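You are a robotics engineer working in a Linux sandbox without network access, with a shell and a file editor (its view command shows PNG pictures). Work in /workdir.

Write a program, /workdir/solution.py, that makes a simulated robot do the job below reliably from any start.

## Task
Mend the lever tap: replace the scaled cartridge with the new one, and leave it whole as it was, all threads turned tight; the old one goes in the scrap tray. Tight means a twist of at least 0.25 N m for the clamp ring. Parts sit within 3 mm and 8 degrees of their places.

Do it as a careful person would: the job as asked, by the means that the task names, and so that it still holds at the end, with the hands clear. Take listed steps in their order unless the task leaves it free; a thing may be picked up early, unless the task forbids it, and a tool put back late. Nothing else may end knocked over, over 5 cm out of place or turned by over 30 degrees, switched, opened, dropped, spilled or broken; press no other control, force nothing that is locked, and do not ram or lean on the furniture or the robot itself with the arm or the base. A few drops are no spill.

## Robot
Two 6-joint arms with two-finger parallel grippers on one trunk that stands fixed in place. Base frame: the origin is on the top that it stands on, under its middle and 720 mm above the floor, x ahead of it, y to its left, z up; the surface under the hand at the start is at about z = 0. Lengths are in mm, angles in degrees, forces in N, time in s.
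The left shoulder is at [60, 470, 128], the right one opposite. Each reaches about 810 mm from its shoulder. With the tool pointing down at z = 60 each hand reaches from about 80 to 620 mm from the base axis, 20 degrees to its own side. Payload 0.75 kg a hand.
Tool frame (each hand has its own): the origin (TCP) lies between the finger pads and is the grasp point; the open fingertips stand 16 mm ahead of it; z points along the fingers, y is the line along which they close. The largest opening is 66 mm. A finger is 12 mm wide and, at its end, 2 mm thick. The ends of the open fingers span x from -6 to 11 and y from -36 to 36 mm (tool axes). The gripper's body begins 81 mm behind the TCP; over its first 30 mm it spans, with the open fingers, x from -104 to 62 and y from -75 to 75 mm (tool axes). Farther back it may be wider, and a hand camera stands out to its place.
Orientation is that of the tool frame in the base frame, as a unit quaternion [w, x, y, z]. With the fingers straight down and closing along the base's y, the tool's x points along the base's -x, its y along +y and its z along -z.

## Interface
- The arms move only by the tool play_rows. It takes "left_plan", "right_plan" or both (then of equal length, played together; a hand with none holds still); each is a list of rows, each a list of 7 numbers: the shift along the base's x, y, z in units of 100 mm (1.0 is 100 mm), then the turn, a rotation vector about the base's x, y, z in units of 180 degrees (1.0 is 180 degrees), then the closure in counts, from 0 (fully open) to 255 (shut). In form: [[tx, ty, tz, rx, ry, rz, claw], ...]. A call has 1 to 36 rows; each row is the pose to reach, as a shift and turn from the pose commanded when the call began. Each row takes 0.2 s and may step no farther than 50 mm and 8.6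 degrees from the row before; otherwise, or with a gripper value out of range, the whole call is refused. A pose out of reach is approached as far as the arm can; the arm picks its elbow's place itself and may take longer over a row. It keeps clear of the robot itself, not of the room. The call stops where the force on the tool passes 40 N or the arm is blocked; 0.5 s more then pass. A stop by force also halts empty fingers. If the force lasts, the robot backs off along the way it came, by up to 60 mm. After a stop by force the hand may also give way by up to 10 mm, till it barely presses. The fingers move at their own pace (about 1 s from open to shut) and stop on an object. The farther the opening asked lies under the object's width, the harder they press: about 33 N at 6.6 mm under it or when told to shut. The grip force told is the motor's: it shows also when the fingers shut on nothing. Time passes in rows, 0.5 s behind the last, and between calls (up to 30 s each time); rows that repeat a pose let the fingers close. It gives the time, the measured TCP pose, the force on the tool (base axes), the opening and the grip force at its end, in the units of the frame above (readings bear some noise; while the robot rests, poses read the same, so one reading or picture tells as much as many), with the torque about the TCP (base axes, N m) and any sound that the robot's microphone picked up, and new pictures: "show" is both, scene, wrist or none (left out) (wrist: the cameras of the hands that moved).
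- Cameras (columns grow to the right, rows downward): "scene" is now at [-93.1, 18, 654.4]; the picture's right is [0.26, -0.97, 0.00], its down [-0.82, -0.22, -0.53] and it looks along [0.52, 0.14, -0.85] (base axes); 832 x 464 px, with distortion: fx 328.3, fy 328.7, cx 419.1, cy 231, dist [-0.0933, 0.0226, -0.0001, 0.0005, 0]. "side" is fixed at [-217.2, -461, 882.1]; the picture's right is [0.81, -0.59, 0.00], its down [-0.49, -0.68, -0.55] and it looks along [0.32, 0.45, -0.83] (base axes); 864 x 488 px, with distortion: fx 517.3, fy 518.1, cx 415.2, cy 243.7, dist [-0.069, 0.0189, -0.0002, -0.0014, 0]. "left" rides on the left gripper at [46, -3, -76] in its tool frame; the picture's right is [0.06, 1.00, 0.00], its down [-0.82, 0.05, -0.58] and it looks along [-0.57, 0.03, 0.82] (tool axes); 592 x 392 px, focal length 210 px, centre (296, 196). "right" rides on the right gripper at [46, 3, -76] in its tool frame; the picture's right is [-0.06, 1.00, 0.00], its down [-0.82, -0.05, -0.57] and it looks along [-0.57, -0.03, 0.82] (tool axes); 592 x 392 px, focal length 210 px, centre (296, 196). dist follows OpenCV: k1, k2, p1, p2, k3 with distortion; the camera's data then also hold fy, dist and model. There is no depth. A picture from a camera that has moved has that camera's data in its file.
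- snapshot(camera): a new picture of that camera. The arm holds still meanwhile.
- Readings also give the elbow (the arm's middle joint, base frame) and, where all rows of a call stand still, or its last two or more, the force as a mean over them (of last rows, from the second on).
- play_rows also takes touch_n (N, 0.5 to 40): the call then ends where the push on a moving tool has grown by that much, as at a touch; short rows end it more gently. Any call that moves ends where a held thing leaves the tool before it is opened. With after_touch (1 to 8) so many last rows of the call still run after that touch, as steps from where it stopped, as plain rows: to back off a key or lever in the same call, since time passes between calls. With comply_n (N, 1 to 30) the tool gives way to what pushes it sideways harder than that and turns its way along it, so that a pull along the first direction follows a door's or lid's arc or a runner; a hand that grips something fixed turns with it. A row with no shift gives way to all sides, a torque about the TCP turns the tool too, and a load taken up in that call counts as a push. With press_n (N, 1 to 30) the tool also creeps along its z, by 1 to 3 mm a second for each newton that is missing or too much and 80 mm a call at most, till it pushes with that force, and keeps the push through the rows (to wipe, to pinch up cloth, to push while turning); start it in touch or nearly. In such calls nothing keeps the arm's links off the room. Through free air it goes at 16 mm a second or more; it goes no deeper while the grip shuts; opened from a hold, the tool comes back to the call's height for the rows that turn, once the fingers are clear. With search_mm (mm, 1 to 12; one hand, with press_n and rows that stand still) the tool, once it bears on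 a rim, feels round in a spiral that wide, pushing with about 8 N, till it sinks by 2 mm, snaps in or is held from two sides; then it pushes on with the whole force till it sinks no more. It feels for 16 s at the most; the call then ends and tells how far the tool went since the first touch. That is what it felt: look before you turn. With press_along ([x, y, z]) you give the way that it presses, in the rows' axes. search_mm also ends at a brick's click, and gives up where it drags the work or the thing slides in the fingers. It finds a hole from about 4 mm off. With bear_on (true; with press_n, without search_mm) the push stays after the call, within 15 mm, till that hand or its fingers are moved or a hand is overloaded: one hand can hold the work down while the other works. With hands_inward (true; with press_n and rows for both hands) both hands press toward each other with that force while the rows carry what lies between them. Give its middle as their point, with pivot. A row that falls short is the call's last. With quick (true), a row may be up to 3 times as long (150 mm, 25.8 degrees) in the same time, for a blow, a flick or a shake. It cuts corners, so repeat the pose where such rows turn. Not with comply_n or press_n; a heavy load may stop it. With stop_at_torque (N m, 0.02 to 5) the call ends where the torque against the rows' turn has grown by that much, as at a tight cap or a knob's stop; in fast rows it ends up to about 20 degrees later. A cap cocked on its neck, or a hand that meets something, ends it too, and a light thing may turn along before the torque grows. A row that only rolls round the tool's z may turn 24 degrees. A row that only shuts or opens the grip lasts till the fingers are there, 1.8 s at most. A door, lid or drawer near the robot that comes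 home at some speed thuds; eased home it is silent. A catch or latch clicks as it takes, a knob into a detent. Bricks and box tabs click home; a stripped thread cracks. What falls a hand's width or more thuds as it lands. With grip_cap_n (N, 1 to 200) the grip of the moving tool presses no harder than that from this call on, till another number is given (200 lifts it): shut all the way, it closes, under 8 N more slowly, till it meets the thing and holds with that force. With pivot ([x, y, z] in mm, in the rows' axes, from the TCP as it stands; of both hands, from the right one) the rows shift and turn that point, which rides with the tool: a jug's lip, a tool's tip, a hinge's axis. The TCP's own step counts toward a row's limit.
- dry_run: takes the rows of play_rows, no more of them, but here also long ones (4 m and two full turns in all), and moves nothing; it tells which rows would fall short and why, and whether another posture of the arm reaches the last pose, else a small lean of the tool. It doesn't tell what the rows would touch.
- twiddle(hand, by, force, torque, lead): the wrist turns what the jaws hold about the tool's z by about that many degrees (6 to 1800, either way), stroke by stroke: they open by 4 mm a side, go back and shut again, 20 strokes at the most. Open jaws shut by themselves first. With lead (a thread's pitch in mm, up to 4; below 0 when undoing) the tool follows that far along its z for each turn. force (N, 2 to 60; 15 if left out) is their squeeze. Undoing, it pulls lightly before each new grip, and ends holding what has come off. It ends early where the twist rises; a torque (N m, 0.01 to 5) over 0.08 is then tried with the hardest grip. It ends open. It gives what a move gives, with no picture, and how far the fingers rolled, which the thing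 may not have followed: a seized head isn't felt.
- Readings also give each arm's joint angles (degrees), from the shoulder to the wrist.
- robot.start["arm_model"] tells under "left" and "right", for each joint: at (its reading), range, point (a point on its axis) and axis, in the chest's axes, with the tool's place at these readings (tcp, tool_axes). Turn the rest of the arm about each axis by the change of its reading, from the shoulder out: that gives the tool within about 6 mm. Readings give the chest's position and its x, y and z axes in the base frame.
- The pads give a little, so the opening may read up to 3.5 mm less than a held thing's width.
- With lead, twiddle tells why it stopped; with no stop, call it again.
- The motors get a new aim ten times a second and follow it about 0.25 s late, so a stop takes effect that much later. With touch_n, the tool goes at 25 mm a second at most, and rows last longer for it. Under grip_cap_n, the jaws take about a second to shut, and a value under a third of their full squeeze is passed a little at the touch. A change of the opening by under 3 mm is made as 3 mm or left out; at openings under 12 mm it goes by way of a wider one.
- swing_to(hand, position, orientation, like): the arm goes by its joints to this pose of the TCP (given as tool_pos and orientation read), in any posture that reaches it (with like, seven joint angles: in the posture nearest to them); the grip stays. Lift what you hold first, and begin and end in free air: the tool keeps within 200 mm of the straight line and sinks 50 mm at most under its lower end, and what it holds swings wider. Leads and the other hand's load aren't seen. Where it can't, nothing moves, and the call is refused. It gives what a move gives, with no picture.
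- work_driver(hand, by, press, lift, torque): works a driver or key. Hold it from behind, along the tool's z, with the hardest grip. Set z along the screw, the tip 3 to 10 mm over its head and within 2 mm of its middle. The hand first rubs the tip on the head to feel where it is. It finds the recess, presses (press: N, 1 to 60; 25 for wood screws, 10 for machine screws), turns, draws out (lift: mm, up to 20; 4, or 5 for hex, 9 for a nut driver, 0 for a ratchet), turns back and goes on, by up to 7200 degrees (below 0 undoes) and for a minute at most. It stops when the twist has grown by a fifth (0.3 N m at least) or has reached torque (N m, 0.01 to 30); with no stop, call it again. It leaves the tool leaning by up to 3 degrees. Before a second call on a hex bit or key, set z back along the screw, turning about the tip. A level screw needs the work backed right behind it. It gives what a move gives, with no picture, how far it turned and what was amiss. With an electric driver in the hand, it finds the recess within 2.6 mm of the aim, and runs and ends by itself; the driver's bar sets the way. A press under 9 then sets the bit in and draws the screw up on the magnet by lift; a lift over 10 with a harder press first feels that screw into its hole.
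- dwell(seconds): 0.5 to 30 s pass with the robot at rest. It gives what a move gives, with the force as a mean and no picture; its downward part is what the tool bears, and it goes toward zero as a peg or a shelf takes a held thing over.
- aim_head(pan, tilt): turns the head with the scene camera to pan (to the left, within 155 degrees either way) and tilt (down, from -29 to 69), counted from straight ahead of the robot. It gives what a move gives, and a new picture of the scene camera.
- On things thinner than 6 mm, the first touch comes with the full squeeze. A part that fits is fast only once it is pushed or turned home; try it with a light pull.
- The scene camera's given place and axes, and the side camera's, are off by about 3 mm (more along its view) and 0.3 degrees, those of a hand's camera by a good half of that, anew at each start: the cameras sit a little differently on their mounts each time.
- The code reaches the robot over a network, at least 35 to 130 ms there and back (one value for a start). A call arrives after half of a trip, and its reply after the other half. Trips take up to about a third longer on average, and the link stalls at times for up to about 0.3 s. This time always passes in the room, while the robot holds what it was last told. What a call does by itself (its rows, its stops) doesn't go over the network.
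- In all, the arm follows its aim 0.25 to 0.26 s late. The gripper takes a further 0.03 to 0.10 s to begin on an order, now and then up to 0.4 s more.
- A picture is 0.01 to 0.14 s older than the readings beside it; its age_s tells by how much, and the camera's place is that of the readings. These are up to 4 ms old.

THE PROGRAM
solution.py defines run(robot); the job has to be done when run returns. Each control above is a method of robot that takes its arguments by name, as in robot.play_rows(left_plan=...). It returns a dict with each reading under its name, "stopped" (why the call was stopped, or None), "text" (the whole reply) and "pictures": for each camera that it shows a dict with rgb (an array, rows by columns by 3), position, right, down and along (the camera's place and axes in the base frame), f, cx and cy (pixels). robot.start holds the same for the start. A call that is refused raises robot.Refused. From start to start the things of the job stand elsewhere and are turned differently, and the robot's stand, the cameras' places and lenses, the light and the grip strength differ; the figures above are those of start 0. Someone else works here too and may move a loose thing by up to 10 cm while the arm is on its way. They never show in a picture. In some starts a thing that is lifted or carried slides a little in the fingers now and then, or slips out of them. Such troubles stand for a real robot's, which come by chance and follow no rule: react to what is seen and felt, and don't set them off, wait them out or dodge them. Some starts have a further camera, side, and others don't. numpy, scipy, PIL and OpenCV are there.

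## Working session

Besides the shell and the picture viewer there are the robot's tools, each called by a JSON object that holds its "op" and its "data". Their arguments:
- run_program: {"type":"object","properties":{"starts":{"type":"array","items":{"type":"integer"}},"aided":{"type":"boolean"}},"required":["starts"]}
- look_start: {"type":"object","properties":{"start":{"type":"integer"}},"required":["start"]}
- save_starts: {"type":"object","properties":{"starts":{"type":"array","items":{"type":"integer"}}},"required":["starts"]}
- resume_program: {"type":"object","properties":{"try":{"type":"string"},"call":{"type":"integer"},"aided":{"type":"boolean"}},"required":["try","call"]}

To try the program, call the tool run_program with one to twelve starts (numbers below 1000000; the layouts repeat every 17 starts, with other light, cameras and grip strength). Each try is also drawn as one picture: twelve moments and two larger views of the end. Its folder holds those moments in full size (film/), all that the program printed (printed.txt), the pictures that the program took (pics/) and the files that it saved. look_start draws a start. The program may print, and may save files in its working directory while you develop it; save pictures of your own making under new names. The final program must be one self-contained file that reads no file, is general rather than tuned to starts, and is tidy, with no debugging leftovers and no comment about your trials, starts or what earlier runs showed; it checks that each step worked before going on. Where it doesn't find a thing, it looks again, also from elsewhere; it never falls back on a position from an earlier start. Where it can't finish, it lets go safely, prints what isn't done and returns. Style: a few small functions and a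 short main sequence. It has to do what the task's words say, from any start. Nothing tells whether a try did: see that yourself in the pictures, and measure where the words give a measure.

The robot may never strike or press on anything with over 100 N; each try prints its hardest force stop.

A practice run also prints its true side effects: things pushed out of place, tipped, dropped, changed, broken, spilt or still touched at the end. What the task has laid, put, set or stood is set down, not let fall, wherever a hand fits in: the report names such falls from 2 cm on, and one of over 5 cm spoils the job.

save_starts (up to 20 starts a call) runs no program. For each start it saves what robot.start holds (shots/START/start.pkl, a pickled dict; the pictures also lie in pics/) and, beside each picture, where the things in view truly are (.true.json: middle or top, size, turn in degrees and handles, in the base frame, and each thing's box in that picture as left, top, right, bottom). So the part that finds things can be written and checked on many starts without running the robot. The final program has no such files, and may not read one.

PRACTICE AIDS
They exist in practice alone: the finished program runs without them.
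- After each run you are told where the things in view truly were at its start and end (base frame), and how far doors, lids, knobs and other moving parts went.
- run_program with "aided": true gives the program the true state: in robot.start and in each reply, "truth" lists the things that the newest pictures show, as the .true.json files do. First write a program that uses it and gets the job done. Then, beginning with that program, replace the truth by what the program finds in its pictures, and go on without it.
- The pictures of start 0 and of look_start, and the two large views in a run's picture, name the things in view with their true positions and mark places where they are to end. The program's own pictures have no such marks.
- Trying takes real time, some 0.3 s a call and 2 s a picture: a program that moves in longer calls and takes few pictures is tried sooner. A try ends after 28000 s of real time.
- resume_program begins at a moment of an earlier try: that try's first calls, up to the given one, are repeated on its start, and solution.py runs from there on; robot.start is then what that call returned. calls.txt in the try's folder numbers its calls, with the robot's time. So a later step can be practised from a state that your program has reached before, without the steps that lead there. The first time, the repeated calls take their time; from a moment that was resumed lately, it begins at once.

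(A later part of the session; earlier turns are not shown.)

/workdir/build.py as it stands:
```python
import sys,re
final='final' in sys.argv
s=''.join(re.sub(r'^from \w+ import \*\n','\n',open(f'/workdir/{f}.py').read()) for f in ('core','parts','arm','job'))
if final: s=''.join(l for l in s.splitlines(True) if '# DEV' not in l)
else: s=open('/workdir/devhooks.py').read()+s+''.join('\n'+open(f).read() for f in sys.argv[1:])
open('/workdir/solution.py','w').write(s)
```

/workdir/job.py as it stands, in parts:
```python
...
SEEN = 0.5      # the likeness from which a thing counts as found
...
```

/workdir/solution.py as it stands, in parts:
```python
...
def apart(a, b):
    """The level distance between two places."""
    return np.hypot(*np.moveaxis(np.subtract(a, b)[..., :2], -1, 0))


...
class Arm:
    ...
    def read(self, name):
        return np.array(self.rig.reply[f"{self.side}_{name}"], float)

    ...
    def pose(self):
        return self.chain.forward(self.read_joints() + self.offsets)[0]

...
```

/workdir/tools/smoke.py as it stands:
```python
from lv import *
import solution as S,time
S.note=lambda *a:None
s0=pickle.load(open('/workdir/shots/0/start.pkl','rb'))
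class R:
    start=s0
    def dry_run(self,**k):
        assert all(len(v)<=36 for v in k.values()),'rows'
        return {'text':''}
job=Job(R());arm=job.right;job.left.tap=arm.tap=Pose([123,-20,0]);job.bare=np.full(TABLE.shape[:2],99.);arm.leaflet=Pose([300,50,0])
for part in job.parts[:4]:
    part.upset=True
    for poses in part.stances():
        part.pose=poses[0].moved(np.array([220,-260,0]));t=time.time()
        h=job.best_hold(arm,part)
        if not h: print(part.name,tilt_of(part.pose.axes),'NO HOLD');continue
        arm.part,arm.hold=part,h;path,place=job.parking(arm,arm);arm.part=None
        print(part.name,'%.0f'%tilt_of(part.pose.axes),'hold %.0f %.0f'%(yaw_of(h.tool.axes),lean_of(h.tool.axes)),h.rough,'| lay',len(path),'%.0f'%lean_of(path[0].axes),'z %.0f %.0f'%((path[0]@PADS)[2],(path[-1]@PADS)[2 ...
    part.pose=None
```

```bash
cd /workdir; sed -n 1,470p job.py
```

```text
from arm import *

# ---------------------------------------------------------------- finding things

SEEN = 0.5      # the likeness from which a thing counts as found
TABLE = grid(np.arange(-140, 480, 2), np.arange(-640, 640, 2))


def search(views, edges, around, radius, poses):
    """The best of some poses of a thing, shifted to within radius of a place, as (likeness, pose)."""
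    count = int(radius / 37) + 1
    steps = np.linspace(-radius, radius, 2 * count + 1)[1::2]
    guesses = [pose.moved(around + offset) for offset in grid(steps, steps).reshape(-1, 3) for pose in poses]
    found = scan(views[0], edges, guesses, radius / count, max(2, views[0].pose.at[2] / 200))
    return best_of(locate(views, edges, pose, [2, 2, 0.5, 0.01, 0.01, 4], Pose(pose.at)) for _, pose in found[:4])


def turned_within(limit, step):
    return [Pose(ORIGIN).turned(yaw) for yaw in range(-limit, limit + 1, step)]


def blue_patch(view):
    """Where the new cartridge's blue body shows on the table, or None."""
    red, green, blue = np.moveaxis(view.colours(view.project(TABLE + 18 * UP)), -1, 0)
    is_blue = (blue - green > 0.2 * blue + 5) & (blue - red > 0.4 * blue + 5)
    area = cv2.GaussianBlur(4 * cv2.boxFilter(is_blue.astype(np.float32), -1, (19, 19), normalize=False), (0, 0), 3)
    return Pose(TABLE.reshape(-1, 3)[area.argmax()]) if area.max() > 40 else None


def from_above(view, height=0.0):
    """The logarithms of the colours over TABLE."""
    return np.log(cv2.GaussianBlur(view.colours(view.project(TABLE + height * UP)), (0, 0), 1.0).clip(1))


def bare_table(view):
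    """For each point of TABLE, how far it is from anything but bare table (mm)."""
    colours = from_above(view)
    red, green, blue = np.moveaxis(colours, -1, 0)
    usual = np.median(colours[green - red > 0.05], axis=0)
    bare = ((green - red > 0.5 * (usual[1] - usual[0])) & (np.abs(green - blue - usual[1] + usual[2]) < 0.2)
            & (green > usual[1] - 0.9))
    bare = np.pad(cv2.medianBlur(bare.astype(np.uint8), 5)[1:-1, 1:-1], 1)
    return 2 * cv2.distanceTransform(bare, cv2.DIST_L2, 5)


def newcomers(before, after, known):
    """The places where something has appeared between two pictures, the plainest first.

    known lists the corners of things that do not count.
    """
    change = from_above(after, 15).clip(3) - from_above(before, 15).clip(3)
    change = np.linalg.norm(change - np.median(change, axis=(0, 1)), axis=-1).clip(0, 0.6)
    change *= np.where(bare_table(before) > 0, 1, 0.4) * (bare_table(after) < 6)
    free, eye = np.ones(change.shape, np.uint8), after.pose.at
    for corners in known:
        shadow = eye + (corners - eye) * (eye[2] - 15) / (eye[2] - corners[:, 2:])
        cv2.fillConvexPoly(free, cv2.convexHull(np.int32((shadow - TABLE[0, 0])[:, 1::-1] / 2)), 0)
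    change = cv2.GaussianBlur(change * cv2.erode(free, np.ones((7, 7))), (0, 0), 6)
    peaks = (change == cv2.dilate(change, np.ones((35, 35)))) & (change > 0.06)
    return TABLE[peaks][np.argsort(-change[peaks])]


# ---------------------------------------------------------------- room for the hand

def hand_points(opening):
    """Points on the outside of fingers, rail, motor, camera and wrist, in the tool's frame."""
    fingers = [[x, opening / 2 + y, 16 - up] for up in (0, 20, 42, 65) for x in (-1 - 0.16 * up, 9 + 0.31 * up)
               for y in np.linspace(0, 3 + 0.55 * up, 2 + up // 20)]
    body = [[x, y, -69] for x in (-25, 0, 25) for y in (0, 22, 44, 63, 82)] + [[62, 0, -65], [62, 15, -65]]
    body += [[x, y, -81] for x, y in ((-104, 0), (-104, 25), (-95, 38), (-85, 50), (-65, 25), (-80, 0), (-50, 10))]
    body += [[x, 35, z] for x in (-35, 35) for z in (-140, -200, -260)]
    half = np.array(fingers + body, float)
    return np.vstack([half, half * [1, -1, 1]])


def bar(a, b, radius, top):
    """An upright bar with round ends at a and b. Like every obstacle it tells how far points are from it."""
    a, way = np.array(a[:2]), np.subtract(b[:2], a[:2])

    def gaps(points):
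        share = np.clip((points[..., :2] - a) @ way / (way @ way + 1e-9), 0, 1)
        aside, above = apart(points[..., :2], a + share[..., None] * way) - radius, points[..., 2] - top
        return np.where(above > 0, np.hypot(aside.clip(0), above), aside)
    return gaps


def tent(leaflet):
    """The folded leaflet as an obstacle."""
    def gaps(points):
        x, y, z = np.moveaxis(leaflet.inverse() @ points, -1, 0)
        return np.max([np.abs(y) - 220, 0.44 * z - 0.9 * x - 3, 0.19 * z + 0.98 * x - 185], axis=0)
    return gaps


def bars(place, shape):
    return [bar(place @ [*a, 0], place @ [*b, 0], radius, top) for a, b, radius, top in shape] if place else []


def clearance(points, obstacles):
    """The least distance of points (last but one axis) from obstacles."""
    return np.min([gaps(points).min(-1) for gaps in obstacles], axis=0)


# Shapes that are made of bars: the ends (x, y), radius and top of each.
TAP_SHAPE = [((0, 0), (0, 0), 28, 155), ((0, -20), (0, -100), 13, 83), ((0, -100), (0, -184), 13, 98),
             ((-35, -60), (-35, 60), 30, 22), ((35, -60), (35, 60), 30, 22),
             ((50, 0), (115, -45), 18, 55), ((50, 0), (115, 45), 18, 55)]
LEVER_SHAPE = [((0, 0), (0, -94), 10, 157)]
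LEAFLET_CORNERS = np.array([[x, y, z] for x, z in ((0, 0), (130, 265), (180, 0)) for y in (-210, 210)], float)
TRAY_CORNERS = np.array([[x, y, z] for x in (-50, 50) for y in (-65, 65) for z in (0, 27)], float)
TRAY_SHAPE = [((x, -63), (x, 63), 3, 27) for x in (-48, 48)] + [((-48, y), (48, y), 3, 27) for y in (-63, 63)]
TRUNK_SHAPE = [((0, 0), (0, 0), 22, 700), ((0, 0), (0, 0), 50, 60)]
FOOT_SHAPE = [((0, 0), (0, 0), 116, 60), ((0, 0), (0, 0), 75, 170)]
TRUNK_BERTH = 135.0     # from this far off the hand clears the trunk however it is turned
CRUISE = 195.0          # at this height the fingers clear the tap
LEANS = (-50, 40)       # how far the hand may lean before its camera or its motor meets the table


def raised(arm, pose, floor):
    """The pose at a height where the hand and its load clear the tap, or as near to it as the arm gets."""
    hanging = -(arm.held @ arm.part.hull @ pose.axes[2]).min() if arm.part else 0
    heights = np.arange(max(pose.at[2], CRUISE, STEM_TOP + hanging), floor, -5)
    return next(filter(arm.reaches, map(pose.level, heights)), pose.level(floor))


def off_trunk(at):
    return at * np.r_[[max(1, TRUNK_BERTH / apart(at, ORIGIN))] * 2, 1]


def off_leaflet(arm, pose):
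    """The pose, drawn back toward the leaflet's front till the hand has room."""
    while arm.leaflet and clearance(pose @ hand_points(FULL_OPENING), [tent(arm.leaflet)]) < 35:
        pose = pose.moved(-10 * arm.leaflet.axes[:, 0])
    return pose


def route(arm, goal):
    """The way to a pose: up, over everything and round trunk and leaflet, and down."""
    start = arm.pose()
    first, last = (np.r_[pose.at, arm.yaw(pose.axes), lean_of(pose.axes)] for pose in (start, goal))
    if apart(first, last) < 30 and np.abs(last - first)[3:].max() < 15:
        return [pose.level(max(first[2], last[2])) for pose in (start, goal)] + [goal]
    first[2], last[2] = max(first[2], CRUISE), max(last[2], CRUISE)
    between = [raised(arm, Pose(off_trunk(step[:3]), upright(step[3], np.clip(step[4], -20, 20))), 165)
               for step in np.linspace(first, last, 7)]
    between[1:-1] = [off_leaflet(arm, pose) for pose in between[1:-1]]
    return [raised(arm, start, start.at[2]), *between, raised(arm, goal, goal.at[2]), goal]


def travel(arm, goal, within=2.0):
    if not arm.move(*route(arm, goal), pace=30 if arm.part else 35, swing=7):
        raise Trouble(f"the {arm.side} hand met something on its way")
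    arm.settle(goal, within)


def rest(*arms):
    for arm in arms:
        if apart(arm.pose().at, arm.home.at) > 10:
            travel(arm, arm.home, 6)


def carrying(arm, at, yaw):
    """The tool's pose, turned by yaw, at which what it holds stands upright at a place."""
    return Pose(at).turned(yaw - yaw_of(arm.hold.tool.axes)) @ arm.hold.tool


def laying(arm, yaw):
    """The tool's poses for putting what it holds on the origin, from first touch on, and the part's pose then.

    From a rough hold the part is left as it hangs, else upright. Where the hand cannot lean far
    enough for that, the part is rolled over its lowest edge, turning between the pads, till it tips.
    """
    if arm.hold.rough:
        place = Pose(ORIGIN, upright(yaw, lean_of(arm.pose().axes))) @ arm.held
        place = place.moved(-np.r_[(place @ arm.part.spine[0])[:2], (place @ arm.part.hull)[:, 2].min()])
        return [place @ arm.hold.tool], place
    tool = carrying(arm, ORIGIN, yaw)
    place, at, excess = tool @ arm.held, tool @ PADS, lean_of(tool.axes) - np.clip(lean_of(tool.axes), *LEANS)
    hull, back, count, path = place @ arm.part.hull - at, -excess * tool.axes[:, 1], int(abs(excess) / 6), [at]
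    for _ in range(count):
        tipped = hull @ turn(back / count).T
        lowest = tipped[:, 2].argmin()
        at, hull = (at + hull[lowest]) * [1, 1, 0] - tipped[lowest], tipped
        path = [at, *path] if path[0][2] > 15 else [at]
    return [Pose(at, turn(back) @ tool.axes) @ Pose(-PADS) for at in path], place


def levelled_holds(part, place):
    """The holds for which the hand can lean far enough, each with the fingers' closing line made level."""
    for hold in part.holds():
        tool = place @ hold.tool
        twist, lean = abs(tool.axes[2, 1]), lean_of(tool.axes)
        if twist < 0.6 and LEANS[0] - 4 < lean < LEANS[1] + 4:
            tool = Pose(tool @ PADS, upright(yaw_of(tool.axes), lean)) @ Pose(-PADS)
            yield Hold(place.inverse() @ tool, hold.width, hold.rough or twist > 0.2)


def next_hold(part, place, hold):
    """The tool's pose in a part's frame for taking it up again, after it was laid down from a hold."""
    if not hold.rough:
        return part.grasp(ORIGIN, 90 if part.lever else yaw_of(hold.tool.axes))
    tools = [other.tool for other in levelled_holds(part, place) if not other.rough] or [hold.tool]
    return min(tools, key=lambda tool: abs(lean_of(tool.axes)) + 0.2 * abs(abs(yaw_of(tool.axes)) - 90))


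def awkwardness(arm, pose):
    """By how many degrees the hand is turned from where the arm has it best; that is sideways if it leans."""
    return abs(abs(arm.yaw(pose.axes) - arm.easy_yaw) - 90 * (abs(lean_of(pose.axes)) > 30))


class Job:
    """What is known of the table, and where the hands have room on it."""

    def __init__(self, robot):
        self.rig = Rig(robot)
        self.left, self.right = Arm(self.rig, "left", lean=-15.0), Arm(self.rig, "right", lean=0.0)
        self.handle, self.dome, self.ring, self.old, self.new = self.parts = tap_parts()
        self.overview = self.bare = self.tray = None
        self.failed_grasps, self.used_spots = [], []

    def loose_shapes(self, but):
        return [bar(*part.pose @ part.spine, part.radius + 1, (part.pose @ part.hull)[:, 2].max())
                for part in self.parts if part.pose and part is not but]

    def obstacles(self, arm, but):
        things = [(arm.tap, TAP_SHAPE), (self.tray, TRAY_SHAPE), (Pose(ORIGIN), TRUNK_SHAPE),
                  (Pose(self.left.shoulder), FOOT_SHAPE), (Pose(self.right.shoulder), FOOT_SHAPE)]
        if self.handle.on_tap and not self.handle.pose and arm.part is not self.handle:
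            things.append((arm.tap, LEVER_SHAPE))
        leaflet = [tent(arm.leaflet)] if arm.leaflet else []
        return sum((bars(*thing) for thing in things), self.loose_shapes(but) + leaflet)

    def ground(self, arm, at):
        """The height of whatever lies under a place: the tap's plate, the tray or the table."""
        on = lambda thing, x, y: thing and np.all(np.abs(thing.inverse() @ at)[:2] < [x, y])
        return PLATE_TOP if on(arm.tap, 60, 80) else TRAY_FLOOR if on(self.tray, 50, 65) else 0.0

    def in_tray(self, arm, part):
        return self.ground(arm, (part.pose @ part.spine).mean(0)) == TRAY_FLOOR

    def effort(self, arm, part, hold):
        """How awkward a hold is for the arm, and how far it is from the one for fitting the part."""
        goal = part.pose @ hold.tool
        effort = 0.03 * abs(arm.yaw(goal.axes) - arm.easy_yaw)
        effort += 25 * sum(np.abs(goal.to(failed)).max() < 18 for failed in self.failed_grasps)
        if hold.rough:
            return effort + 65 + 0.15 * abs(lean_of(goal.axes))
        lean, spin = abs(lean_of(hold.tool.axes)), wrap(yaw_of(hold.tool.axes) - 90, 180 if part.upset else 360)
        effort += 0.1 * abs(spin) if part.lever else 0
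        return effort + 0.3 * lean + 8 * (lean > 1) + 30 * abs(hold.tool.axes[2, 1])

    def best_hold(self, arm, part):
        """The hold on a loose part that is easiest and leaves room round the hand; or None."""
        holds, ranked = list(levelled_holds(part, part.pose)), []
        hands = np.array([part.pose @ hold.tool @ hand_points(hold.width + 20) for hold in holds])
        for hold, room in zip(holds, clearance(hands, self.obstacles(arm, part))):
            if room > -8:
                ranked.append((min(room, 20, 3 * room - 12) - self.effort(arm, part, hold), hold))
        for _, hold in best_first(ranked):
            goal = part.pose @ hold.tool
            if arm.reaches(goal) and arm.can_follow(route(arm, goal)):
                note('grasp plan', part.name, yaw_of(goal.axes), lean_of(goal.axes), 'hold', yaw_of(hold.tool.axes), lean_of(hold.tool.axes), hold.width, hold.rough, _, 'room', clearance(goal @ hand_points(hold.width + 20), self.obstacles(arm, part)))  # DEV
                return hold
        return None

    def free_spots(self, arm, user, tools, place):
        """The best shifts over bare table for the held part at a place and the hand at some poses, by merit."""
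        cells = np.argwhere((self.bare[::7, ::7] > 35) & (apart(TABLE[::7, ::7], arm.shoulder) < 530)) * 7
        spots, spine = TABLE[tuple(cells.T)], place @ line(*arm.part.spine, 3) * [1, 1, 0]
        bare = np.min([np.roll(self.bare, (-at[:2] / 2).astype(int), (0, 1))[tuple(cells.T)] for at in spine], 0)
        points = [tool @ hand_points(FULL_OPENING) for tool in tools] + [arc(24, 0, count=8) + at for at in spine]
        room = clearance(spots[:, None] + np.unique(np.vstack(points).round(), axis=0), self.obstacles(arm, arm.part))
        room = np.minimum(room, 0.6 * (bare - 25))
        effort = 0.02 * apart(spots, arm.tap.at) + 0.2 * (np.abs(apart(spots, user.shoulder) - 310) - 110).clip(0)
        effort += 0.06 * (240 - apart(spots, ORIGIN)).clip(0) + 5 * sum(apart(spots, at) < 40 for at in self.used_spots)
        merit = room.clip(max=24) - effort - 100 * (room < 5)
        return [(merit[k], spots[k]) for k in np.argsort(-merit)[:8] if room[k] >= 5]

    def parking(self, arm, user):
        """How to lay what an arm holds on the table so that the arm user can take it up: (path, place)."""
        part, rough, ranked = arm.part, arm.hold.rough, []
        later = next_hold(part, laying(arm, 0)[1], arm.hold)
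        askew = wrap(yaw_of(arm.hold.tool.axes) - 90, 45) if part.lever and not rough else 0
        for turned in np.arange(-135, 181, 45) + askew:
            path, place = laying(arm, arm.easy_yaw + turned)
            effort = 0.06 * (awkwardness(arm, path[0]) + awkwardness(user, place @ later))
            ranked += [(merit - effort, [tool.moved(spot) for tool in path], place.moved(spot))
                       for merit, spot in self.free_spots(arm, user, [path[0], path[-1], place @ later], place)]
        for _, path, place in best_first(ranked):
            again = place @ later
            way = route(arm, path[0]) + path[1:] + [raised(arm, again, 0), again] * (user is arm and not rough)
            if user.reaches(again) and arm.can_follow(way):
                note('parking', part.name, path[-1].at, yaw_of(path[0].axes), lean_of(path[0].axes), len(path), _, 'again', yaw_of(again.axes), lean_of(again.axes))  # DEV
                self.used_spots.append(place.at)
                return path, place
        raise Trouble(f"there is no room on the table for the {part.name}")


# ---------------------------------------------------------------- looking

def tap_yaw(arm):
    return arm.easy_yaw + yaw_of(arm.tap.axes)


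def seated(arm, part):
    return arm.tap @ Pose(part.seat * UP)


def find_tray(job, view):
    """Find the scrap tray in a picture of the head's camera; True if it is there."""
    score, tray = search([view], tray_edges, np.array([150.0, 200, 0]), 200, turned_within(90, 10))
    note('tray', score, tray.at, yaw_of(tray.axes))  # DEV
    job.tray = tray if score > SEEN else None
    return score > SEEN


def find_leaflet(job, view):
    score, leaflet = search([view], leaflet_edges, np.array([350.0, 0, 0]), 220, turned_within(30, 3))
    note('leaflet', score, leaflet.at, yaw_of(leaflet.axes))  # DEV
    if score > SEEN:
        job.left.leaflet = job.right.leaflet = leaflet


def survey(job):
    """Find tap, tray, leaflet, new cartridge and bare table with the head's camera."""
    rest(job.left, job.right)
    for pan, tilt in ((0, 66), (-25, 60), (25, 60), (0, 45)):
        view = View(job.rig.call("aim_head", pan=pan, tilt=tilt)["pictures"]["scene"])
        score, tap = search([view], tap_edges, np.array([200.0, 0, 0]), 175, turned_within(30, 6))
        note('survey', score, tap.at, yaw_of(tap.axes))  # DEV
        if score > 0.45:
            find_tray(job, view)
            find_leaflet(job, view)
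            job.left.tap = job.right.tap = tap.level(0)
            job.overview, job.bare, job.new.pose = view, bare_table(view), blue_patch(view)
            return
    raise Trouble("the tap is not to be seen")


def calibrate(arm, top, lowest):
    """Learn how the arm truly stands, from pictures of the tap's plate and of the edges at its top."""
    views, inward = [], np.sign(arm.shoulder[1]) * np.array([0.0, 1.0, 0.0])
    before = arm.offsets, arm.mount, arm.tap
    arm.grip(FULL_OPENING)
    for stations in (((30, 1.0), (0, 1.0), (0, 0.5), (25, 0.1)), ((45, 0.3), (15, 0.75), (45, 0.9))):
        for up, turned in stations:
            station = Pose(arm.tap.at + (lowest + up) * UP, upright(tap_yaw(arm) - turned * arm.easy_yaw))
            station = next((station.moved(shift * inward) for shift in range(0, 100, 5)
                            if arm.reaches(station.moved((shift - 8) * inward))), station)
            if views:
                arm.settle(station, 4, pace=25)
            else:
                travel(arm, station, 4)
            views.append(arm.look())
        fit_mount(arm, views)
        if fit_joints(arm, views, top) > SEEN:
            return
        arm.offsets, arm.mount, arm.tap = before
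        for view in views:
            view.tool, view.pose = arm.camera(view, arm.offsets)
    raise Trouble(f"the {arm.side} hand's pictures do not match the tap")


def hover(arm, part):
    """The pose of the hand for looking down on a part in the tap."""
    above = max(part.seat + part.height, STEM_TOP) + 12 - part.tips
    return part.grasp(arm.tap.at + above * UP, tap_yaw(arm), arm.lean)


def inspect(arm, part):
    """The pose of a part on the tap, seated or perched, or None if it is not there."""
    views, yaws = [], range(0, 60, 10) if part.period == 60 else [0]
    for step in ([0, 0, 0], [0, 0, 12, 0, 0, -0.3 * arm.easy_yaw]) if part.on_tap else ():
        arm.grip(FULL_OPENING)
        travel(arm, hover(arm, part).moved(np.array(step)), 1.5)
        views.append(arm.look())
        score, pose = best_of(locate(views[-1:], part.fitted_edges, seated(arm, part).turned(yaw), part.spread(1.5, 2))
                              for yaw in yaws)
        if score < SEEN and views[1:]:
            heights = np.arange(part.seat, part.entry + 5, 6)
            guesses = [arm.tap @ Pose(z * UP).turned(yaw) for z in heights for yaw in yaws]
            score, pose = best_of(locate(views, part.fitted_edges, guess, part.spread(3, 3, 8)) for guess in guesses)
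        note('inspect', part.name, score, pose.at - seated(arm, part).at, yaw_of(pose.axes), tilt_of(pose.axes))  # DEV
        if score > SEEN and pose.at[2] > seated(arm, part).at[2] - 4.7:
            return pose
    part.on_tap = False
    return None


def refine(views, part, guess, shift):
    """A loose part's pose near a guess, as (likeness, pose). An upset part may lean on something."""
    level = Pose(guess @ part.spine[0])
    found = [locate(views, part.edges, guess, part.spread(shift), level)]
    if part.upset:
        score, pose = locate(views, part.edges, found[0][1], part.spread(shift, 3, 10), level)
        found.append((score - 0.05, pose))
    return best_of(found)


def right_way_up(view, handle):
    """Whether the handle's socket shows just if this pose has it facing up."""
    face = max(handle.at, handle @ (26 * UP), key=lambda at: at[2])
    spots = np.array([arc(r, 0) for r in (2, 3.5, 5, 10, 11.5, 13)]) @ handle.axes.T + face
    shades = view.colours(view.project(spots)).sum(-1)
    middle, around = np.abs(shades - np.median(shades[3:])).reshape(2, -1).mean(1)
    return abs(handle.axes[2, 2]) < 0.7 or (middle > 2.5 * around) == (handle.axes[2, 2] < 0)


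def search_part(job, arm, views, part, around):
    """The best of the poses in which a part may lie near a place, as (likeness, pose)."""
    found, radius = [], 36 + 0.13 * part.lever if part.upset else 72
    for level in {job.ground(arm, around + offset) for offset in (ORIGIN, *arc(radius / 2, 0, count=8))}:
        for poses in part.stances():
            _, pose = search(views, part.edges, np.r_[around[:2], level], radius, poses)
            if pose and job.ground(arm, pose @ part.spine[0]) == level:
                score, pose = refine(views, part, pose, 2)
                if not (part.lever and part.upset) or right_way_up(views[0], pose):
                    found.append((score - 0.04 * (5 < tilt_of(poses[0].axes) % 90 < 85), pose))
    return best_of(found)


def sight(job, arm, views, part, around):
    """Look in pictures for a loose part, where it was last seen or near a place; True if it is there."""
    score, pose = refine(views, part, part.pose, 4) if part.pose and not part.upset else (0.0, None)
    if score < SEEN + 0.1:
        score, pose = best_of([(score, pose), search_part(job, arm, views, part, around)])
    note('sight', part.name, score, pose and pose.at, pose and yaw_of(pose.axes), pose and tilt_of(pose.axes))  # DEV
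    others = job.loose_shapes(part) + [bar(arm.tap.at, arm.tap.at, 28, RIM)]
    seen = score > SEEN and clearance(pose @ part.spine[:1], others) > 0
    part.pose, part.upset = (pose, tilt_of(pose.axes) > 3) if seen else (None, part.upset)
    return seen


def viewpoints(at, axes, height):
    """Two poses of the tool at a height from which its camera has a place in clear view."""
    eye, rays = axes @ [46, 0, -76], np.array([[-0.22, 0.1, 1], [-0.38, -0.1, 1]]) @ axes.T
    return [Pose(at * [1, 1, 0] - eye + ray * (height + eye[2]) / ray[2], axes) for ray in rays]


def look_at(job, arm, part, at):
    """Bring the hand's camera over a place and look for a part there; for an upset one from two sides."""
    hold = part.pose and not part.upset and job.best_hold(arm, part)
    choices = [[(part.pose @ hold.tool).level(124)]] if hold else []
    choices += [viewpoints(at, upright(arm.easy_yaw + turned, lean), height)[:1 + part.upset]
                for lean, height, turned in product((0, -15, -30), (130, 180), (0, -45, 45, -90, 90))]
    for stations in choices:
        room = clearance(np.vstack([pose @ hand_points(FULL_OPENING) for pose in stations]), job.obstacles(arm, part))
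        if room > 15 and all(arm.reaches(pose) and arm.can_follow(route(arm, pose)) for pose in stations):
            views = []
            for station in stations:
                travel(arm, station, 3)
                views.append(arm.look())
            return sight(job, arm, views, part, at)
    return False


def known_things(job, arm, part, view):
    """The corners of the things in a picture of the head's camera that are not the part sought."""
    find_leaflet(job, view)
    known = [other.pose @ other.hull for other in job.parts if other.pose]
    known += [seated(arm, other) @ other.hull for other in job.parts]
    known += [np.vstack([arc(80, z) + side.shoulder for z in (-128, 100)]) for side in (job.left, job.right)]
    if arm.leaflet:
        known.append(arm.leaflet @ LEAFLET_CORNERS)
    if part is not job.old and find_tray(job, view):
        known.append(job.tray @ TRAY_CORNERS)
    return known


def likely_places(job, arm, part):
```

```bash
cd /workdir; sed -n 470,940p job.py
```

```text
def likely_places(job, arm, part):
    """Where to look for a loose part: where it was, where the table has changed, where the tap hides it."""
    if part.pose:
        yield part.pose @ part.middle
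    part.upset = part.on_tap = True
    for hidden in (arm.tap @ [[55, 0, 0], [15, -105, 0], [15, -165, 0], [-70, 0, 0]], []):
        rest(job.left, job.right)
        view = job.rig.look("scene")
        patch = part is job.new and blue_patch(view)
        if patch:
            yield patch.at
        note('newcomers', *newcomers(job.overview, view, known_things(job, arm, part, view))[:6])  # DEV
        yield from [*newcomers(job.overview, view, known_things(job, arm, part, view))[:4], *hidden]


def find(job, arm, part):
    """Find a loose part and make sure of it by a second look from close by; gives the hold for taking it."""
    arm.grip(FULL_OPENING)
    for at in likely_places(job, arm, part):
        hold = look_at(job, arm, part, at) and job.best_hold(arm, part)
        if hold:
            travel(arm, (part.pose @ hold.tool).level((part.pose @ part.hull)[:, 2].max() + 28), 1.5)
            score, pose = refine([arm.look()], part, part.pose, 2)
            note('close', part.name, score, part.pose.to(pose))  # DEV
            if score > SEEN - 0.05 * part.upset and apart(pose.at, part.pose.at) < 8:
                part.pose = part.pose.moved(pose @ part.spine[0] - part.pose @ part.spine[0]) if part.upset else pose
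                part.on_tap = False
                return hold
        elif part is job.old and part.pose and job.in_tray(arm, part):
            part.on_tap = False
            return None
        part.pose, part.upset = None, True
    raise Lost(f"the {part.name} is not to be found within reach")


def see_held(arm):
    """Measure how the part lies in the fingers; gives how far it has tipped there."""
    view, part = arm.look(), arm.part
    pads, guess = view.tool @ Pose([4, 0, 11]), view.tool @ arm.held
    spread = np.array([2, 0.15, 2.5, 0.3, 2.5, 3 if part.lever else 0.2])
    score, pose = locate([view], part.edges, guess, spread, pads)
    if score < SEEN + 0.1:
        slides = [pads @ Pose([0, 0, down], turn([0, tip, 0])) @ pads.inverse()
                  for down in (0, 5) for tip in range(-60, 61, 12)]
        other, slid = best_of(locate([view], part.edges, slide @ guess, 1.5 * spread, pads) for slide in slides)
        score, pose = (other, slid) if other > score + 0.06 else (score, pose)
    note('held', part.name, score, (view.tool.inverse() @ pose).at, arm.held.to(view.tool.inverse() @ pose))  # DEV
    if score < 0.4:
        raise Trouble(f"the {part.name} does not lie in the fingers as it should")
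    arm.hold = replace(arm.hold, tool=pose.inverse() @ view.tool)
    return tilt_of(DOWN @ arm.held.axes)


# ---------------------------------------------------------------- handling

def grasp(arm, part, place, hold):
    """Come straight down on a part and take hold of it."""
    goal, loose = place @ hold.tool, hold.rough or tilt_of(place.axes) > 3
    arm.grip(hold.width + 20)
    arm.settle(goal.level(max(arm.pose().at[2] - 1, goal.at[2])), 1.5)
    arm.settle(goal, 1.6 if loose else 0.8)
    opening = arm.grip(0)
    note('grasp', part.name, opening, goal.to(arm.pose()))  # DEV
    if not (3 < opening < hold.width + 12 if hold.rough else -3 < opening - hold.width < (8 if loose else 3)):
        part.on_tap &= opening > hold.width - 6
        raise Trouble(f"the fingers missed the {part.name}")
    arm.part, arm.hold, part.pose = part, hold, None


def take(job, arm, part, hold):
    """Lift a part off the table, and a little away from whatever is nearest."""
    job.failed_grasps.append(part.pose @ hold.tool)
    grasp(arm, part, part.pose, hold)
    job.failed_grasps.pop()
    start, obstacles = arm.pose().moved(8 * UP), job.obstacles(arm, part)
    points = np.vstack([hand_points(hold.width), arm.held @ arc(20, 0, count=8)])
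    goals = [start.moved(step) for step in (ORIGIN, *arc(12, 0, count=8))]
    arm.move(start, max(goals, key=lambda goal: min(clearance(goal @ points, obstacles), 12)), pace=6)


def fetch(job, arm, part):
    """Find a loose part and give the hold for it. If it is out of reach, the other hand brings it near."""
    with suppress(Lost):
        return find(job, arm, part)
    helper = job.left if arm is job.right else job.right
    rest(arm)
    if not helper.offsets.any():
        calibrate(helper, [], 195)
    hold = find(job, helper, part)
    if hold:
        take(job, helper, part, hold)
        set_down(job, helper, *job.parking(helper, arm))
    rest(helper)
    return find(job, arm, part)


def stand_up(job, arm, part):
    """Move a loose part till it stands where the hand can take it as it is fitted; gives that hold."""
    for _ in range(5):
        hold = fetch(job, arm, part)
        if not hold:
            return None
        askew = part.lever and abs(wrap(yaw_of(hold.tool.axes) - 90)) > 45
        if not (hold.rough or askew or abs(lean_of(hold.tool.axes)) > 3):
            return hold
        take(job, arm, part, hold)
        park(job, arm)
    raise Trouble(f"there is no way to take the {part.name} straight")


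def pick_up(job, arm, part):
    hold = stand_up(job, arm, part)
    if hold:
        take(job, arm, part, hold)


def set_down(job, arm, path, place):
    """Lower what is held till it touches, lay it along a path to a place, let go, and see that it stays."""
    part, first, rough = arm.part, path[0], arm.hold.rough
    travel(arm, first.moved((18 + 30 * rough) * UP))
    for _ in range(6 if rough else 3):
        arm.move(first.moved(-10 * UP), pace=2, touch_n=6)
        if arm.pose().at[2] < first.at[2] + 10:
            break
    else:
        raise Trouble(f"something is in the way of the {part.name}")
    note('down', part.name, first.to(arm.pose()))  # DEV
    if path[1:]:
        shift = arm.pose().at - first.at - UP
        arm.follow([pose.moved(shift) for pose in path[:1] * 3 + path], grip_cap_n=7)
        note('rolled', path[-1].to(arm.pose()), arm.read('ft_force'), arm.read('opening'))  # DEV
    arm.grip(arm.hold.width + 20)
    part.pose, part.upset = place, rough or abs(lean_of(first.axes)) > 20
    arm.rise(part.height - part.tips + 14, pace=8)
    if not part.upset and not sight(job, arm, [arm.look()], part, place @ part.middle):
        part.pose, part.upset = place, True
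        fetch(job, arm, part)


def park(job, arm):
    """Leave what is held on the table."""
    patch = job.new.pose and not job.new.upset and blue_patch(job.rig.look("scene"))
    if patch and apart(patch.at, job.new.pose.at) > 25:
        job.new.pose = patch
    set_down(job, arm, *job.parking(arm, arm))


def perched(arm, part, place):
    return tilt_of(place.axes) > 3 or place.at[2] > seated(arm, part).at[2] + 12


def draw_off(arm, part, place):
    """Take hold of a part on the tap and pull it straight up till it is clear."""
    low = part.period == 60 and perched(arm, part, place)
    goal = part.grasp(place.at - 5 * low * UP, tap_yaw(arm), arm.lean)
    grasp(arm, part, place, Hold(place.inverse() @ goal, part.width + 3 * low, low))
    start, height = arm.pose(), arm.tap.at[2] + clear_height(part) + 6 - place.at[2]
    arm.move(start.moved(height * UP), pace=5)
    for _ in range(5):
        note('pull', part.name, arm.pose().at - start.at, arm.read('opening'), arm.read('ft_force'))  # DEV
        if arm.pose().at[2] > start.at[2] + height - 18:
            return
        if not arm.move(arm.pose().moved(np.r_[0.1 * arm.read("ft_force")[:2], 4]), pace=2):
            break
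    arm.grip(part.width + 20)
    raise Trouble(f"the {part.name} does not come off")


def clear_height(part):
    """The height of a part's foot at which it may be carried over the tap."""
    return 10 + (RIM if part.height > 50 else STEM_TOP)


def wiggle(arm, radius):
    """Feel for a hole in a spiral, keeping the push."""
    start, shares = arm.pose(), np.arange(1, 33) / 32
    steps = (radius * np.minimum(1, 1.15 * shares))[:, None] * heading(4 * 360 * shares)
    arm.follow([start.moved(step) for step in [*steps, steps[-1] / 2, ORIGIN]])


def sink(arm, goal):
    """Lower the hand to a pose with a light push, wiggling where it sticks; True if it got there."""
    depth, told, radius = goal.at[2], None, 1.0
    while radius < 3.6:
        before = arm.pose().at[2]
        aim = max(before - 5.5, depth - 3)
        arm.move(goal.level(aim) if told is None else arm.pose().moved((aim - told) * UP), pace=2)
        told, now = aim, arm.pose().at[2]
        stuck = now > before - 1.2
        note('sink', now - depth, told - depth, arm.pose().at - arm.tap.at, arm.read('ft_force'))  # DEV
        if now < depth + (2.2 if stuck else 0.7):
            break
        if stuck:
            wiggle(arm, radius)
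            radius += 0.8
    arm.rise(arm.pose().at[2] - told - 1.5)
    return arm.pose().at[2] < depth + 2.7


def insert(arm, depth):
    """Carry what is held to the tap and lower it till its foot is at depth."""
    part = arm.part

    def tool(height, aside=ORIGIN):
        place = arm.tap.moved(height * UP + aside)
        return place @ arm.hold.tool if part.lever else carrying(arm, place.at, tap_yaw(arm))

    travel(arm, tool(clear_height(part) + 6))
    for aside in (ORIGIN, ORIGIN, *arc(1.2, 0, count=4)[[0, 2, 1, 3]]):
        if see_held(arm) > 22:
            raise Trouble(f"the {part.name} has tipped in the fingers")
        arm.settle(tool(clear_height(part)), 1.5)
        arm.settle(tool(part.entry + 7, aside), 0.8, pace=6)
        arm.settle(tool(part.entry + 3.5, aside), 0.45, pace=2)
        note('entry', part.name, tool(part.entry + 3.5).to(arm.pose()))  # DEV
        if sink(arm, tool(depth, aside)):
            return
        arm.move(tool(clear_height(part)), pace=4)
    raise Trouble(f"the {part.name} does not go in")


def let_go(arm, part):
    """Open the fingers and draw them straight up from a part in the tap."""
    arm.grip(part.width + 20)
    arm.move(arm.pose().level(hover(arm, part).at[2]), pace=8)


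def put_on(job, arm, part, depth):
    """Get a part down to depth on the tap, wherever it now is; gives its pose there."""
    pose = inspect(arm, part)
    for _ in range(3):
        if pose and pose.at[2] < arm.tap.at[2] + depth + 4.5 and tilt_of(pose.axes) < 5:
            return pose
        if pose:
            draw_off(arm, part, pose)
        else:
            pick_up(job, arm, part)
        job.rig.sounds = ""
        insert(arm, depth)
        let_go(arm, part)
        pose = inspect(arm, part)
    raise Trouble(f"the {part.name} does not sit straight")


def aim_at(arm, part, pose):
    """Take the tap's axis from a part that is seated in it."""
    if abs(pose.at[2] - seated(arm, part).at[2]) < 4.5 and tilt_of(pose.axes) < 1:
        arm.tap = Pose([*pose.at[:2], arm.tap.at[2]], arm.tap.axes)


# ---------------------------------------------------------------- the clamp ring

STROKE, STROKE_LEAD = 120.0, 0.5    # the turn of one stroke, and how far it moves the ring
THREAD_START = 100.5                # the height of the ring's foot as it rests on the thread
TIGHT = 0.55                        # N m as the wrist reads it, its own friction included


def regrip(arm, ring, place, middle):
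    """Open, turn to about middle and take the ring by its flats; gives the hand's turn."""
    middle += yaw_of(arm.tap.axes)
    yaw = middle + wrap(yaw_of(place.axes) - middle, 60)
    for higher in (0.8, 2.5, 0.8):
        goal = ring.grasp(place.at + higher * UP, yaw)
        arm.grip(58)
        arm.move(goal.level(max(goal.at[2] + 1, arm.pose().at[2] - 8)), goal, pace=8, swing=20, quick=True)
        arm.settle(goal, 1.4, pace=4)
        if abs(arm.grip(0) - ring.width) < 1.8:
            return yaw
        note('regrip missed', arm.read('opening'), goal.to(arm.pose()))  # DEV
    ring.on_tap = arm.read("opening") > ring.width - 6
    raise Trouble("the fingers missed the clamp ring's flats")


def unscrew_ring(job):
    """Turn the ring back stroke by stroke till a light pull lifts it, and leave it on the table."""
    arm, ring = job.right, job.ring
    place = inspect(arm, ring)
    if not place or perched(arm, ring, place):
        return pull_off(job, ring)
    aim_at(arm, ring, place)
    for _ in range(16):
        yaw = regrip(arm, ring, place, -45)
        hold = Hold(Pose((arm.pose().at - place.at) * UP, DOWN), ring.width)
        end = Pose(arm.pose().at + STROKE_LEAD * UP, upright(yaw + STROKE))
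        arm.move(end, end.moved(6 * UP), pace=3, swing=14, quick=True)
        place = place.moved(STROKE_LEAD * UP)
        note('undo', end.at - arm.tap.at, end.to(arm.pose()), arm.read('opening'), arm.read('ft_force'))  # DEV
        if arm.read("ft_force")[2] > -10 and arm.rise(5) and arm.pose().at[2] > end.at[2] + 4.5:
            arm.part, arm.hold = ring, hold
            arm.move(carrying(arm, arm.tap.at + clear_height(ring) * UP, yaw + STROKE), pace=5)
            return park(job, arm)
    raise Trouble("the clamp ring does not come off")


def snug(arm):
    """Turn on by small steps till the twist shows that the ring is tight."""
    for _ in range(7):
        arm.follow([arm.pose().turned(-0.8)])
        note('snug', arm.read('torque'), yaw_of(arm.pose().axes))  # DEV
        if arm.read("torque")[2] > TIGHT:
            return True
    return False


def turn_tight(arm, ring):
    """Screw the ring on from the start of its thread; gives how far it is then short of its seat."""
    short = THREAD_START - ring.seat
    for _ in range(14):
        start = arm.pose()
        end = Pose(start.at - STROKE_LEAD * UP, upright(yaw_of(start.axes) - STROKE))
        stopped = not arm.move(end, swing=8.0 if short > 1.5 * STROKE_LEAD else 2.0, stop_at_torque=0.4)
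        tight = stopped and snug(arm)
        yaw = yaw_of(arm.pose().axes)
        short -= STROKE_LEAD * wrap(yaw_of(start.axes) - yaw) / STROKE
        note('screw', short, arm.pose().at - arm.tap.at, yaw, arm.read('torque'), arm.read('opening'))  # DEV
        if tight:
            return short
        regrip(arm, ring, Pose(seated(arm, ring).at + max(short, 0) * UP).turned(yaw), 75)
    raise Trouble("the clamp ring does not get tight")


def screw_ring(job):
    arm, ring = job.right, job.ring
    if ring.on_tap:
        unscrew_ring(job)
    pick_up(job, arm, ring)
    insert(arm, THREAD_START)
    short = turn_tight(arm, ring)
    let_go(arm, ring)
    pose = inspect(arm, ring)
    if short > 1.5 or not pose or pose.at[2] > seated(arm, ring).at[2] + 3:
        raise Trouble("the clamp ring is not screwed down")
    aim_at(arm, ring, pose)


# ---------------------------------------------------------------- the other steps

def pull_off(job, part):
    """Pull a part off the tap, and leave it standing on the table."""
    arm = job.right
    place = inspect(arm, part)
    if place:
        aim_at(arm, part, place)
        draw_off(arm, part, place)
        park(job, arm)
    if part.upset or not place:
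        stand_up(job, arm, part)


def over_tray(job, arm):
    """Bring the hand over the scrap tray and see that it is still there."""
    for _ in range(4):
        before = job.tray
        if before:
            travel(arm, Pose(before.at, upright(arm.easy_yaw)).moved([0, 10, 0]).level(180), 4)
            score, job.tray = locate([arm.look()], tray_edges, before, [4, 4, 0.5, 0.01, 0.01, 3])
            note('tray below', score, before.to(job.tray))  # DEV
            if score > 0.45:
                return
        rest(arm)
        if find_tray(job, job.rig.look("scene")) and before and apart(before.at, job.tray.at) < 12:
            return
    raise Trouble("the scrap tray is not to be seen")


def scrap_old(job):
    """Lift the old cartridge out and stand it in the scrap tray."""
    arm, old = job.left, job.old
    place = inspect(arm, old)
    if place:
        draw_off(arm, old, place)
    else:
        pick_up(job, arm, old)
    if arm.part:
        over_tray(job, arm)
        tool = carrying(arm, job.tray.level(TRAY_FLOOR).at, arm.easy_yaw)
        set_down(job, arm, [tool], Pose(tool @ arm.held.at))
    if not job.in_tray(arm, old):
        raise Trouble("the old cartridge is not in the scrap tray")
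    rest(arm)


def fit_cartridge(job):
    aim_at(job.right, job.new, put_on(job, job.right, job.new, job.new.seat))


def press_home(job, arm, part, pose):
    """Press on a part with the fingertips till it snaps in."""
    arm.grip(part.press_width)
    arm.settle(Pose(pose.at + (part.top + 20) * UP + 4 * heading(tap_yaw(arm)), upright(tap_yaw(arm))), 0.8)
    pushed, free = 10, arm.rise(-10)
    while free and "snap" not in job.rig.sounds and pushed < 70:
        pushed, free = pushed + 3, arm.rise(-3, pace=1.5)
        note('press', pushed, arm.pose().at - pose.at, arm.read('ft_force'), job.rig.sounds)  # DEV
    arm.move(arm.pose().moved((pushed * free + 12) * UP), pace=5)


def push_on(job, part):
    """Put the dome cover or the handle back on."""
    arm = job.right
    press_home(job, arm, part, put_on(job, arm, part, part.seat + 1))
    pose = inspect(arm, part)
    if "snap" not in job.rig.sounds or not pose:
        raise Trouble(f"the {part.name} did not snap in")
    aim_at(arm, part, pose)


def back_off(job):
    """Put down whatever the hands hold, and lift them clear."""
    for arm in (job.left, job.right):
        with suppress(Trouble):
            if arm.part:
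                park(job, arm)
        with suppress(Trouble):
            for _ in range(3):
                if arm.part:
                    arm.move(arm.pose().level(15), pace=5, touch_n=8)
        with suppress(Trouble):
            arm.grip(FULL_OPENING)
            if arm.pose().at[2] < 170:
                arm.move(raised(arm, arm.pose(), arm.pose().at[2]), pace=8)
            rest(arm)


def attempt(job, step):
    """Do a step, beginning it anew where something goes wrong; gives the last trouble, or None."""
    for _ in range(4):
        try:
            step()
            return None
        except Trouble as trouble:
            failure = trouble
            note('TROUBLE', trouble)  # DEV
            job.rig.look("scene")  # DEV
            back_off(job)
    return failure


def run(robot):
    job = Job(robot)
    steps = [
        ("find the tap", lambda: survey(job)),
        ("sight the tap with the right hand", lambda: calibrate(job.right, [(arc(19.4, 147.5, -60, 240), ANY)], 195)),
        ("pull the handle off", lambda: pull_off(job, job.handle)),
        ("pull the dome cover off", lambda: pull_off(job, job.dome)),
        ("unscrew the clamp ring", lambda: unscrew_ring(job)),
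        ("clear the right hand", lambda: rest(job.right)),
        ("sight the tap with the left hand", lambda: calibrate(job.left, rim_edges(None), 176)),
        ("scrap the old cartridge", lambda: scrap_old(job)),
        ("fit the new cartridge", lambda: fit_cartridge(job)),
        ("screw the clamp ring tight", lambda: screw_ring(job)),
        ("press the dome cover on", lambda: push_on(job, job.dome)),
        ("press the handle on", lambda: push_on(job, job.handle)),
    ]
    for done, (name, step) in enumerate(steps):
        mark(job, name)  # DEV
        trouble = attempt(job, step)
        if trouble:
            print(f"Stopped: {trouble}. Not done: {', '.join(name for name, _ in steps[done:])}.")
            break
    else:
        print("The tap is mended.")
    attempt(job, lambda: rest(job.left, job.right))
```

```bash
cd /workdir; grep -n "apart(pose.at, part.pose.at) < 8" old/job_v4d.py job.py
python3 - <<'E'
s=open('job.py').read()
a="if score > SEEN - 0.05 * part.upset and apart(pose.at, part.pose.at) < 8:"
b="if score > SEEN - 0.05 and apart(pose.at, part.pose.at) < 8:"
assert s.count(a)==1
open('job.py','w').write(s.replace(a,b))
E
python3 build.py final; python3 tools/lint.py; (cd tools && timeout 500 python3 smoke.py | tail -5); python3 build.py final; grep -nE "DEV|note\(|open\(|keep\(|trace\(|mark\(|truth|pickle" solution.py; wc -l solution.py; python3 -c "import ast;ast.parse(open('/workdir/solution.py').read())"; for f in core parts arm job; do cp $f.py old/${f}_v4f.py; done; cp solution.py old/solution_v4f_final.py
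```

```text
old/job_v4d.py:474:            if score > SEEN - 0.15 * part.upset and apart(pose.at, part.pose.at) < 8:
job.py:494:            if score > SEEN - 0.05 * part.upset and apart(pose.at, part.pose.at) < 8:
1627 lines
unused local leaflet_edges {'eye'}
unused local rim_edges {'eye'}
unused local hexagon_edges {'eye'}
long function run 24
undefined set()
174 functions
old cartridge 0 hold 90 0 False | lay 1 0 z 45 45 3.2s
old cartridge 45 hold 180 0 False | lay 1 0 z 45 45 2.9s
old cartridge 90 hold 180 40 False | lay 1 40 z 44 44 5.9s
old cartridge 135 hold 180 90 False | lay 9 40 z 42 44 9.0s
old cartridge 180 hold -90 130 False | lay 16 40 z 17 44 8.6s
1627 solution.py
```

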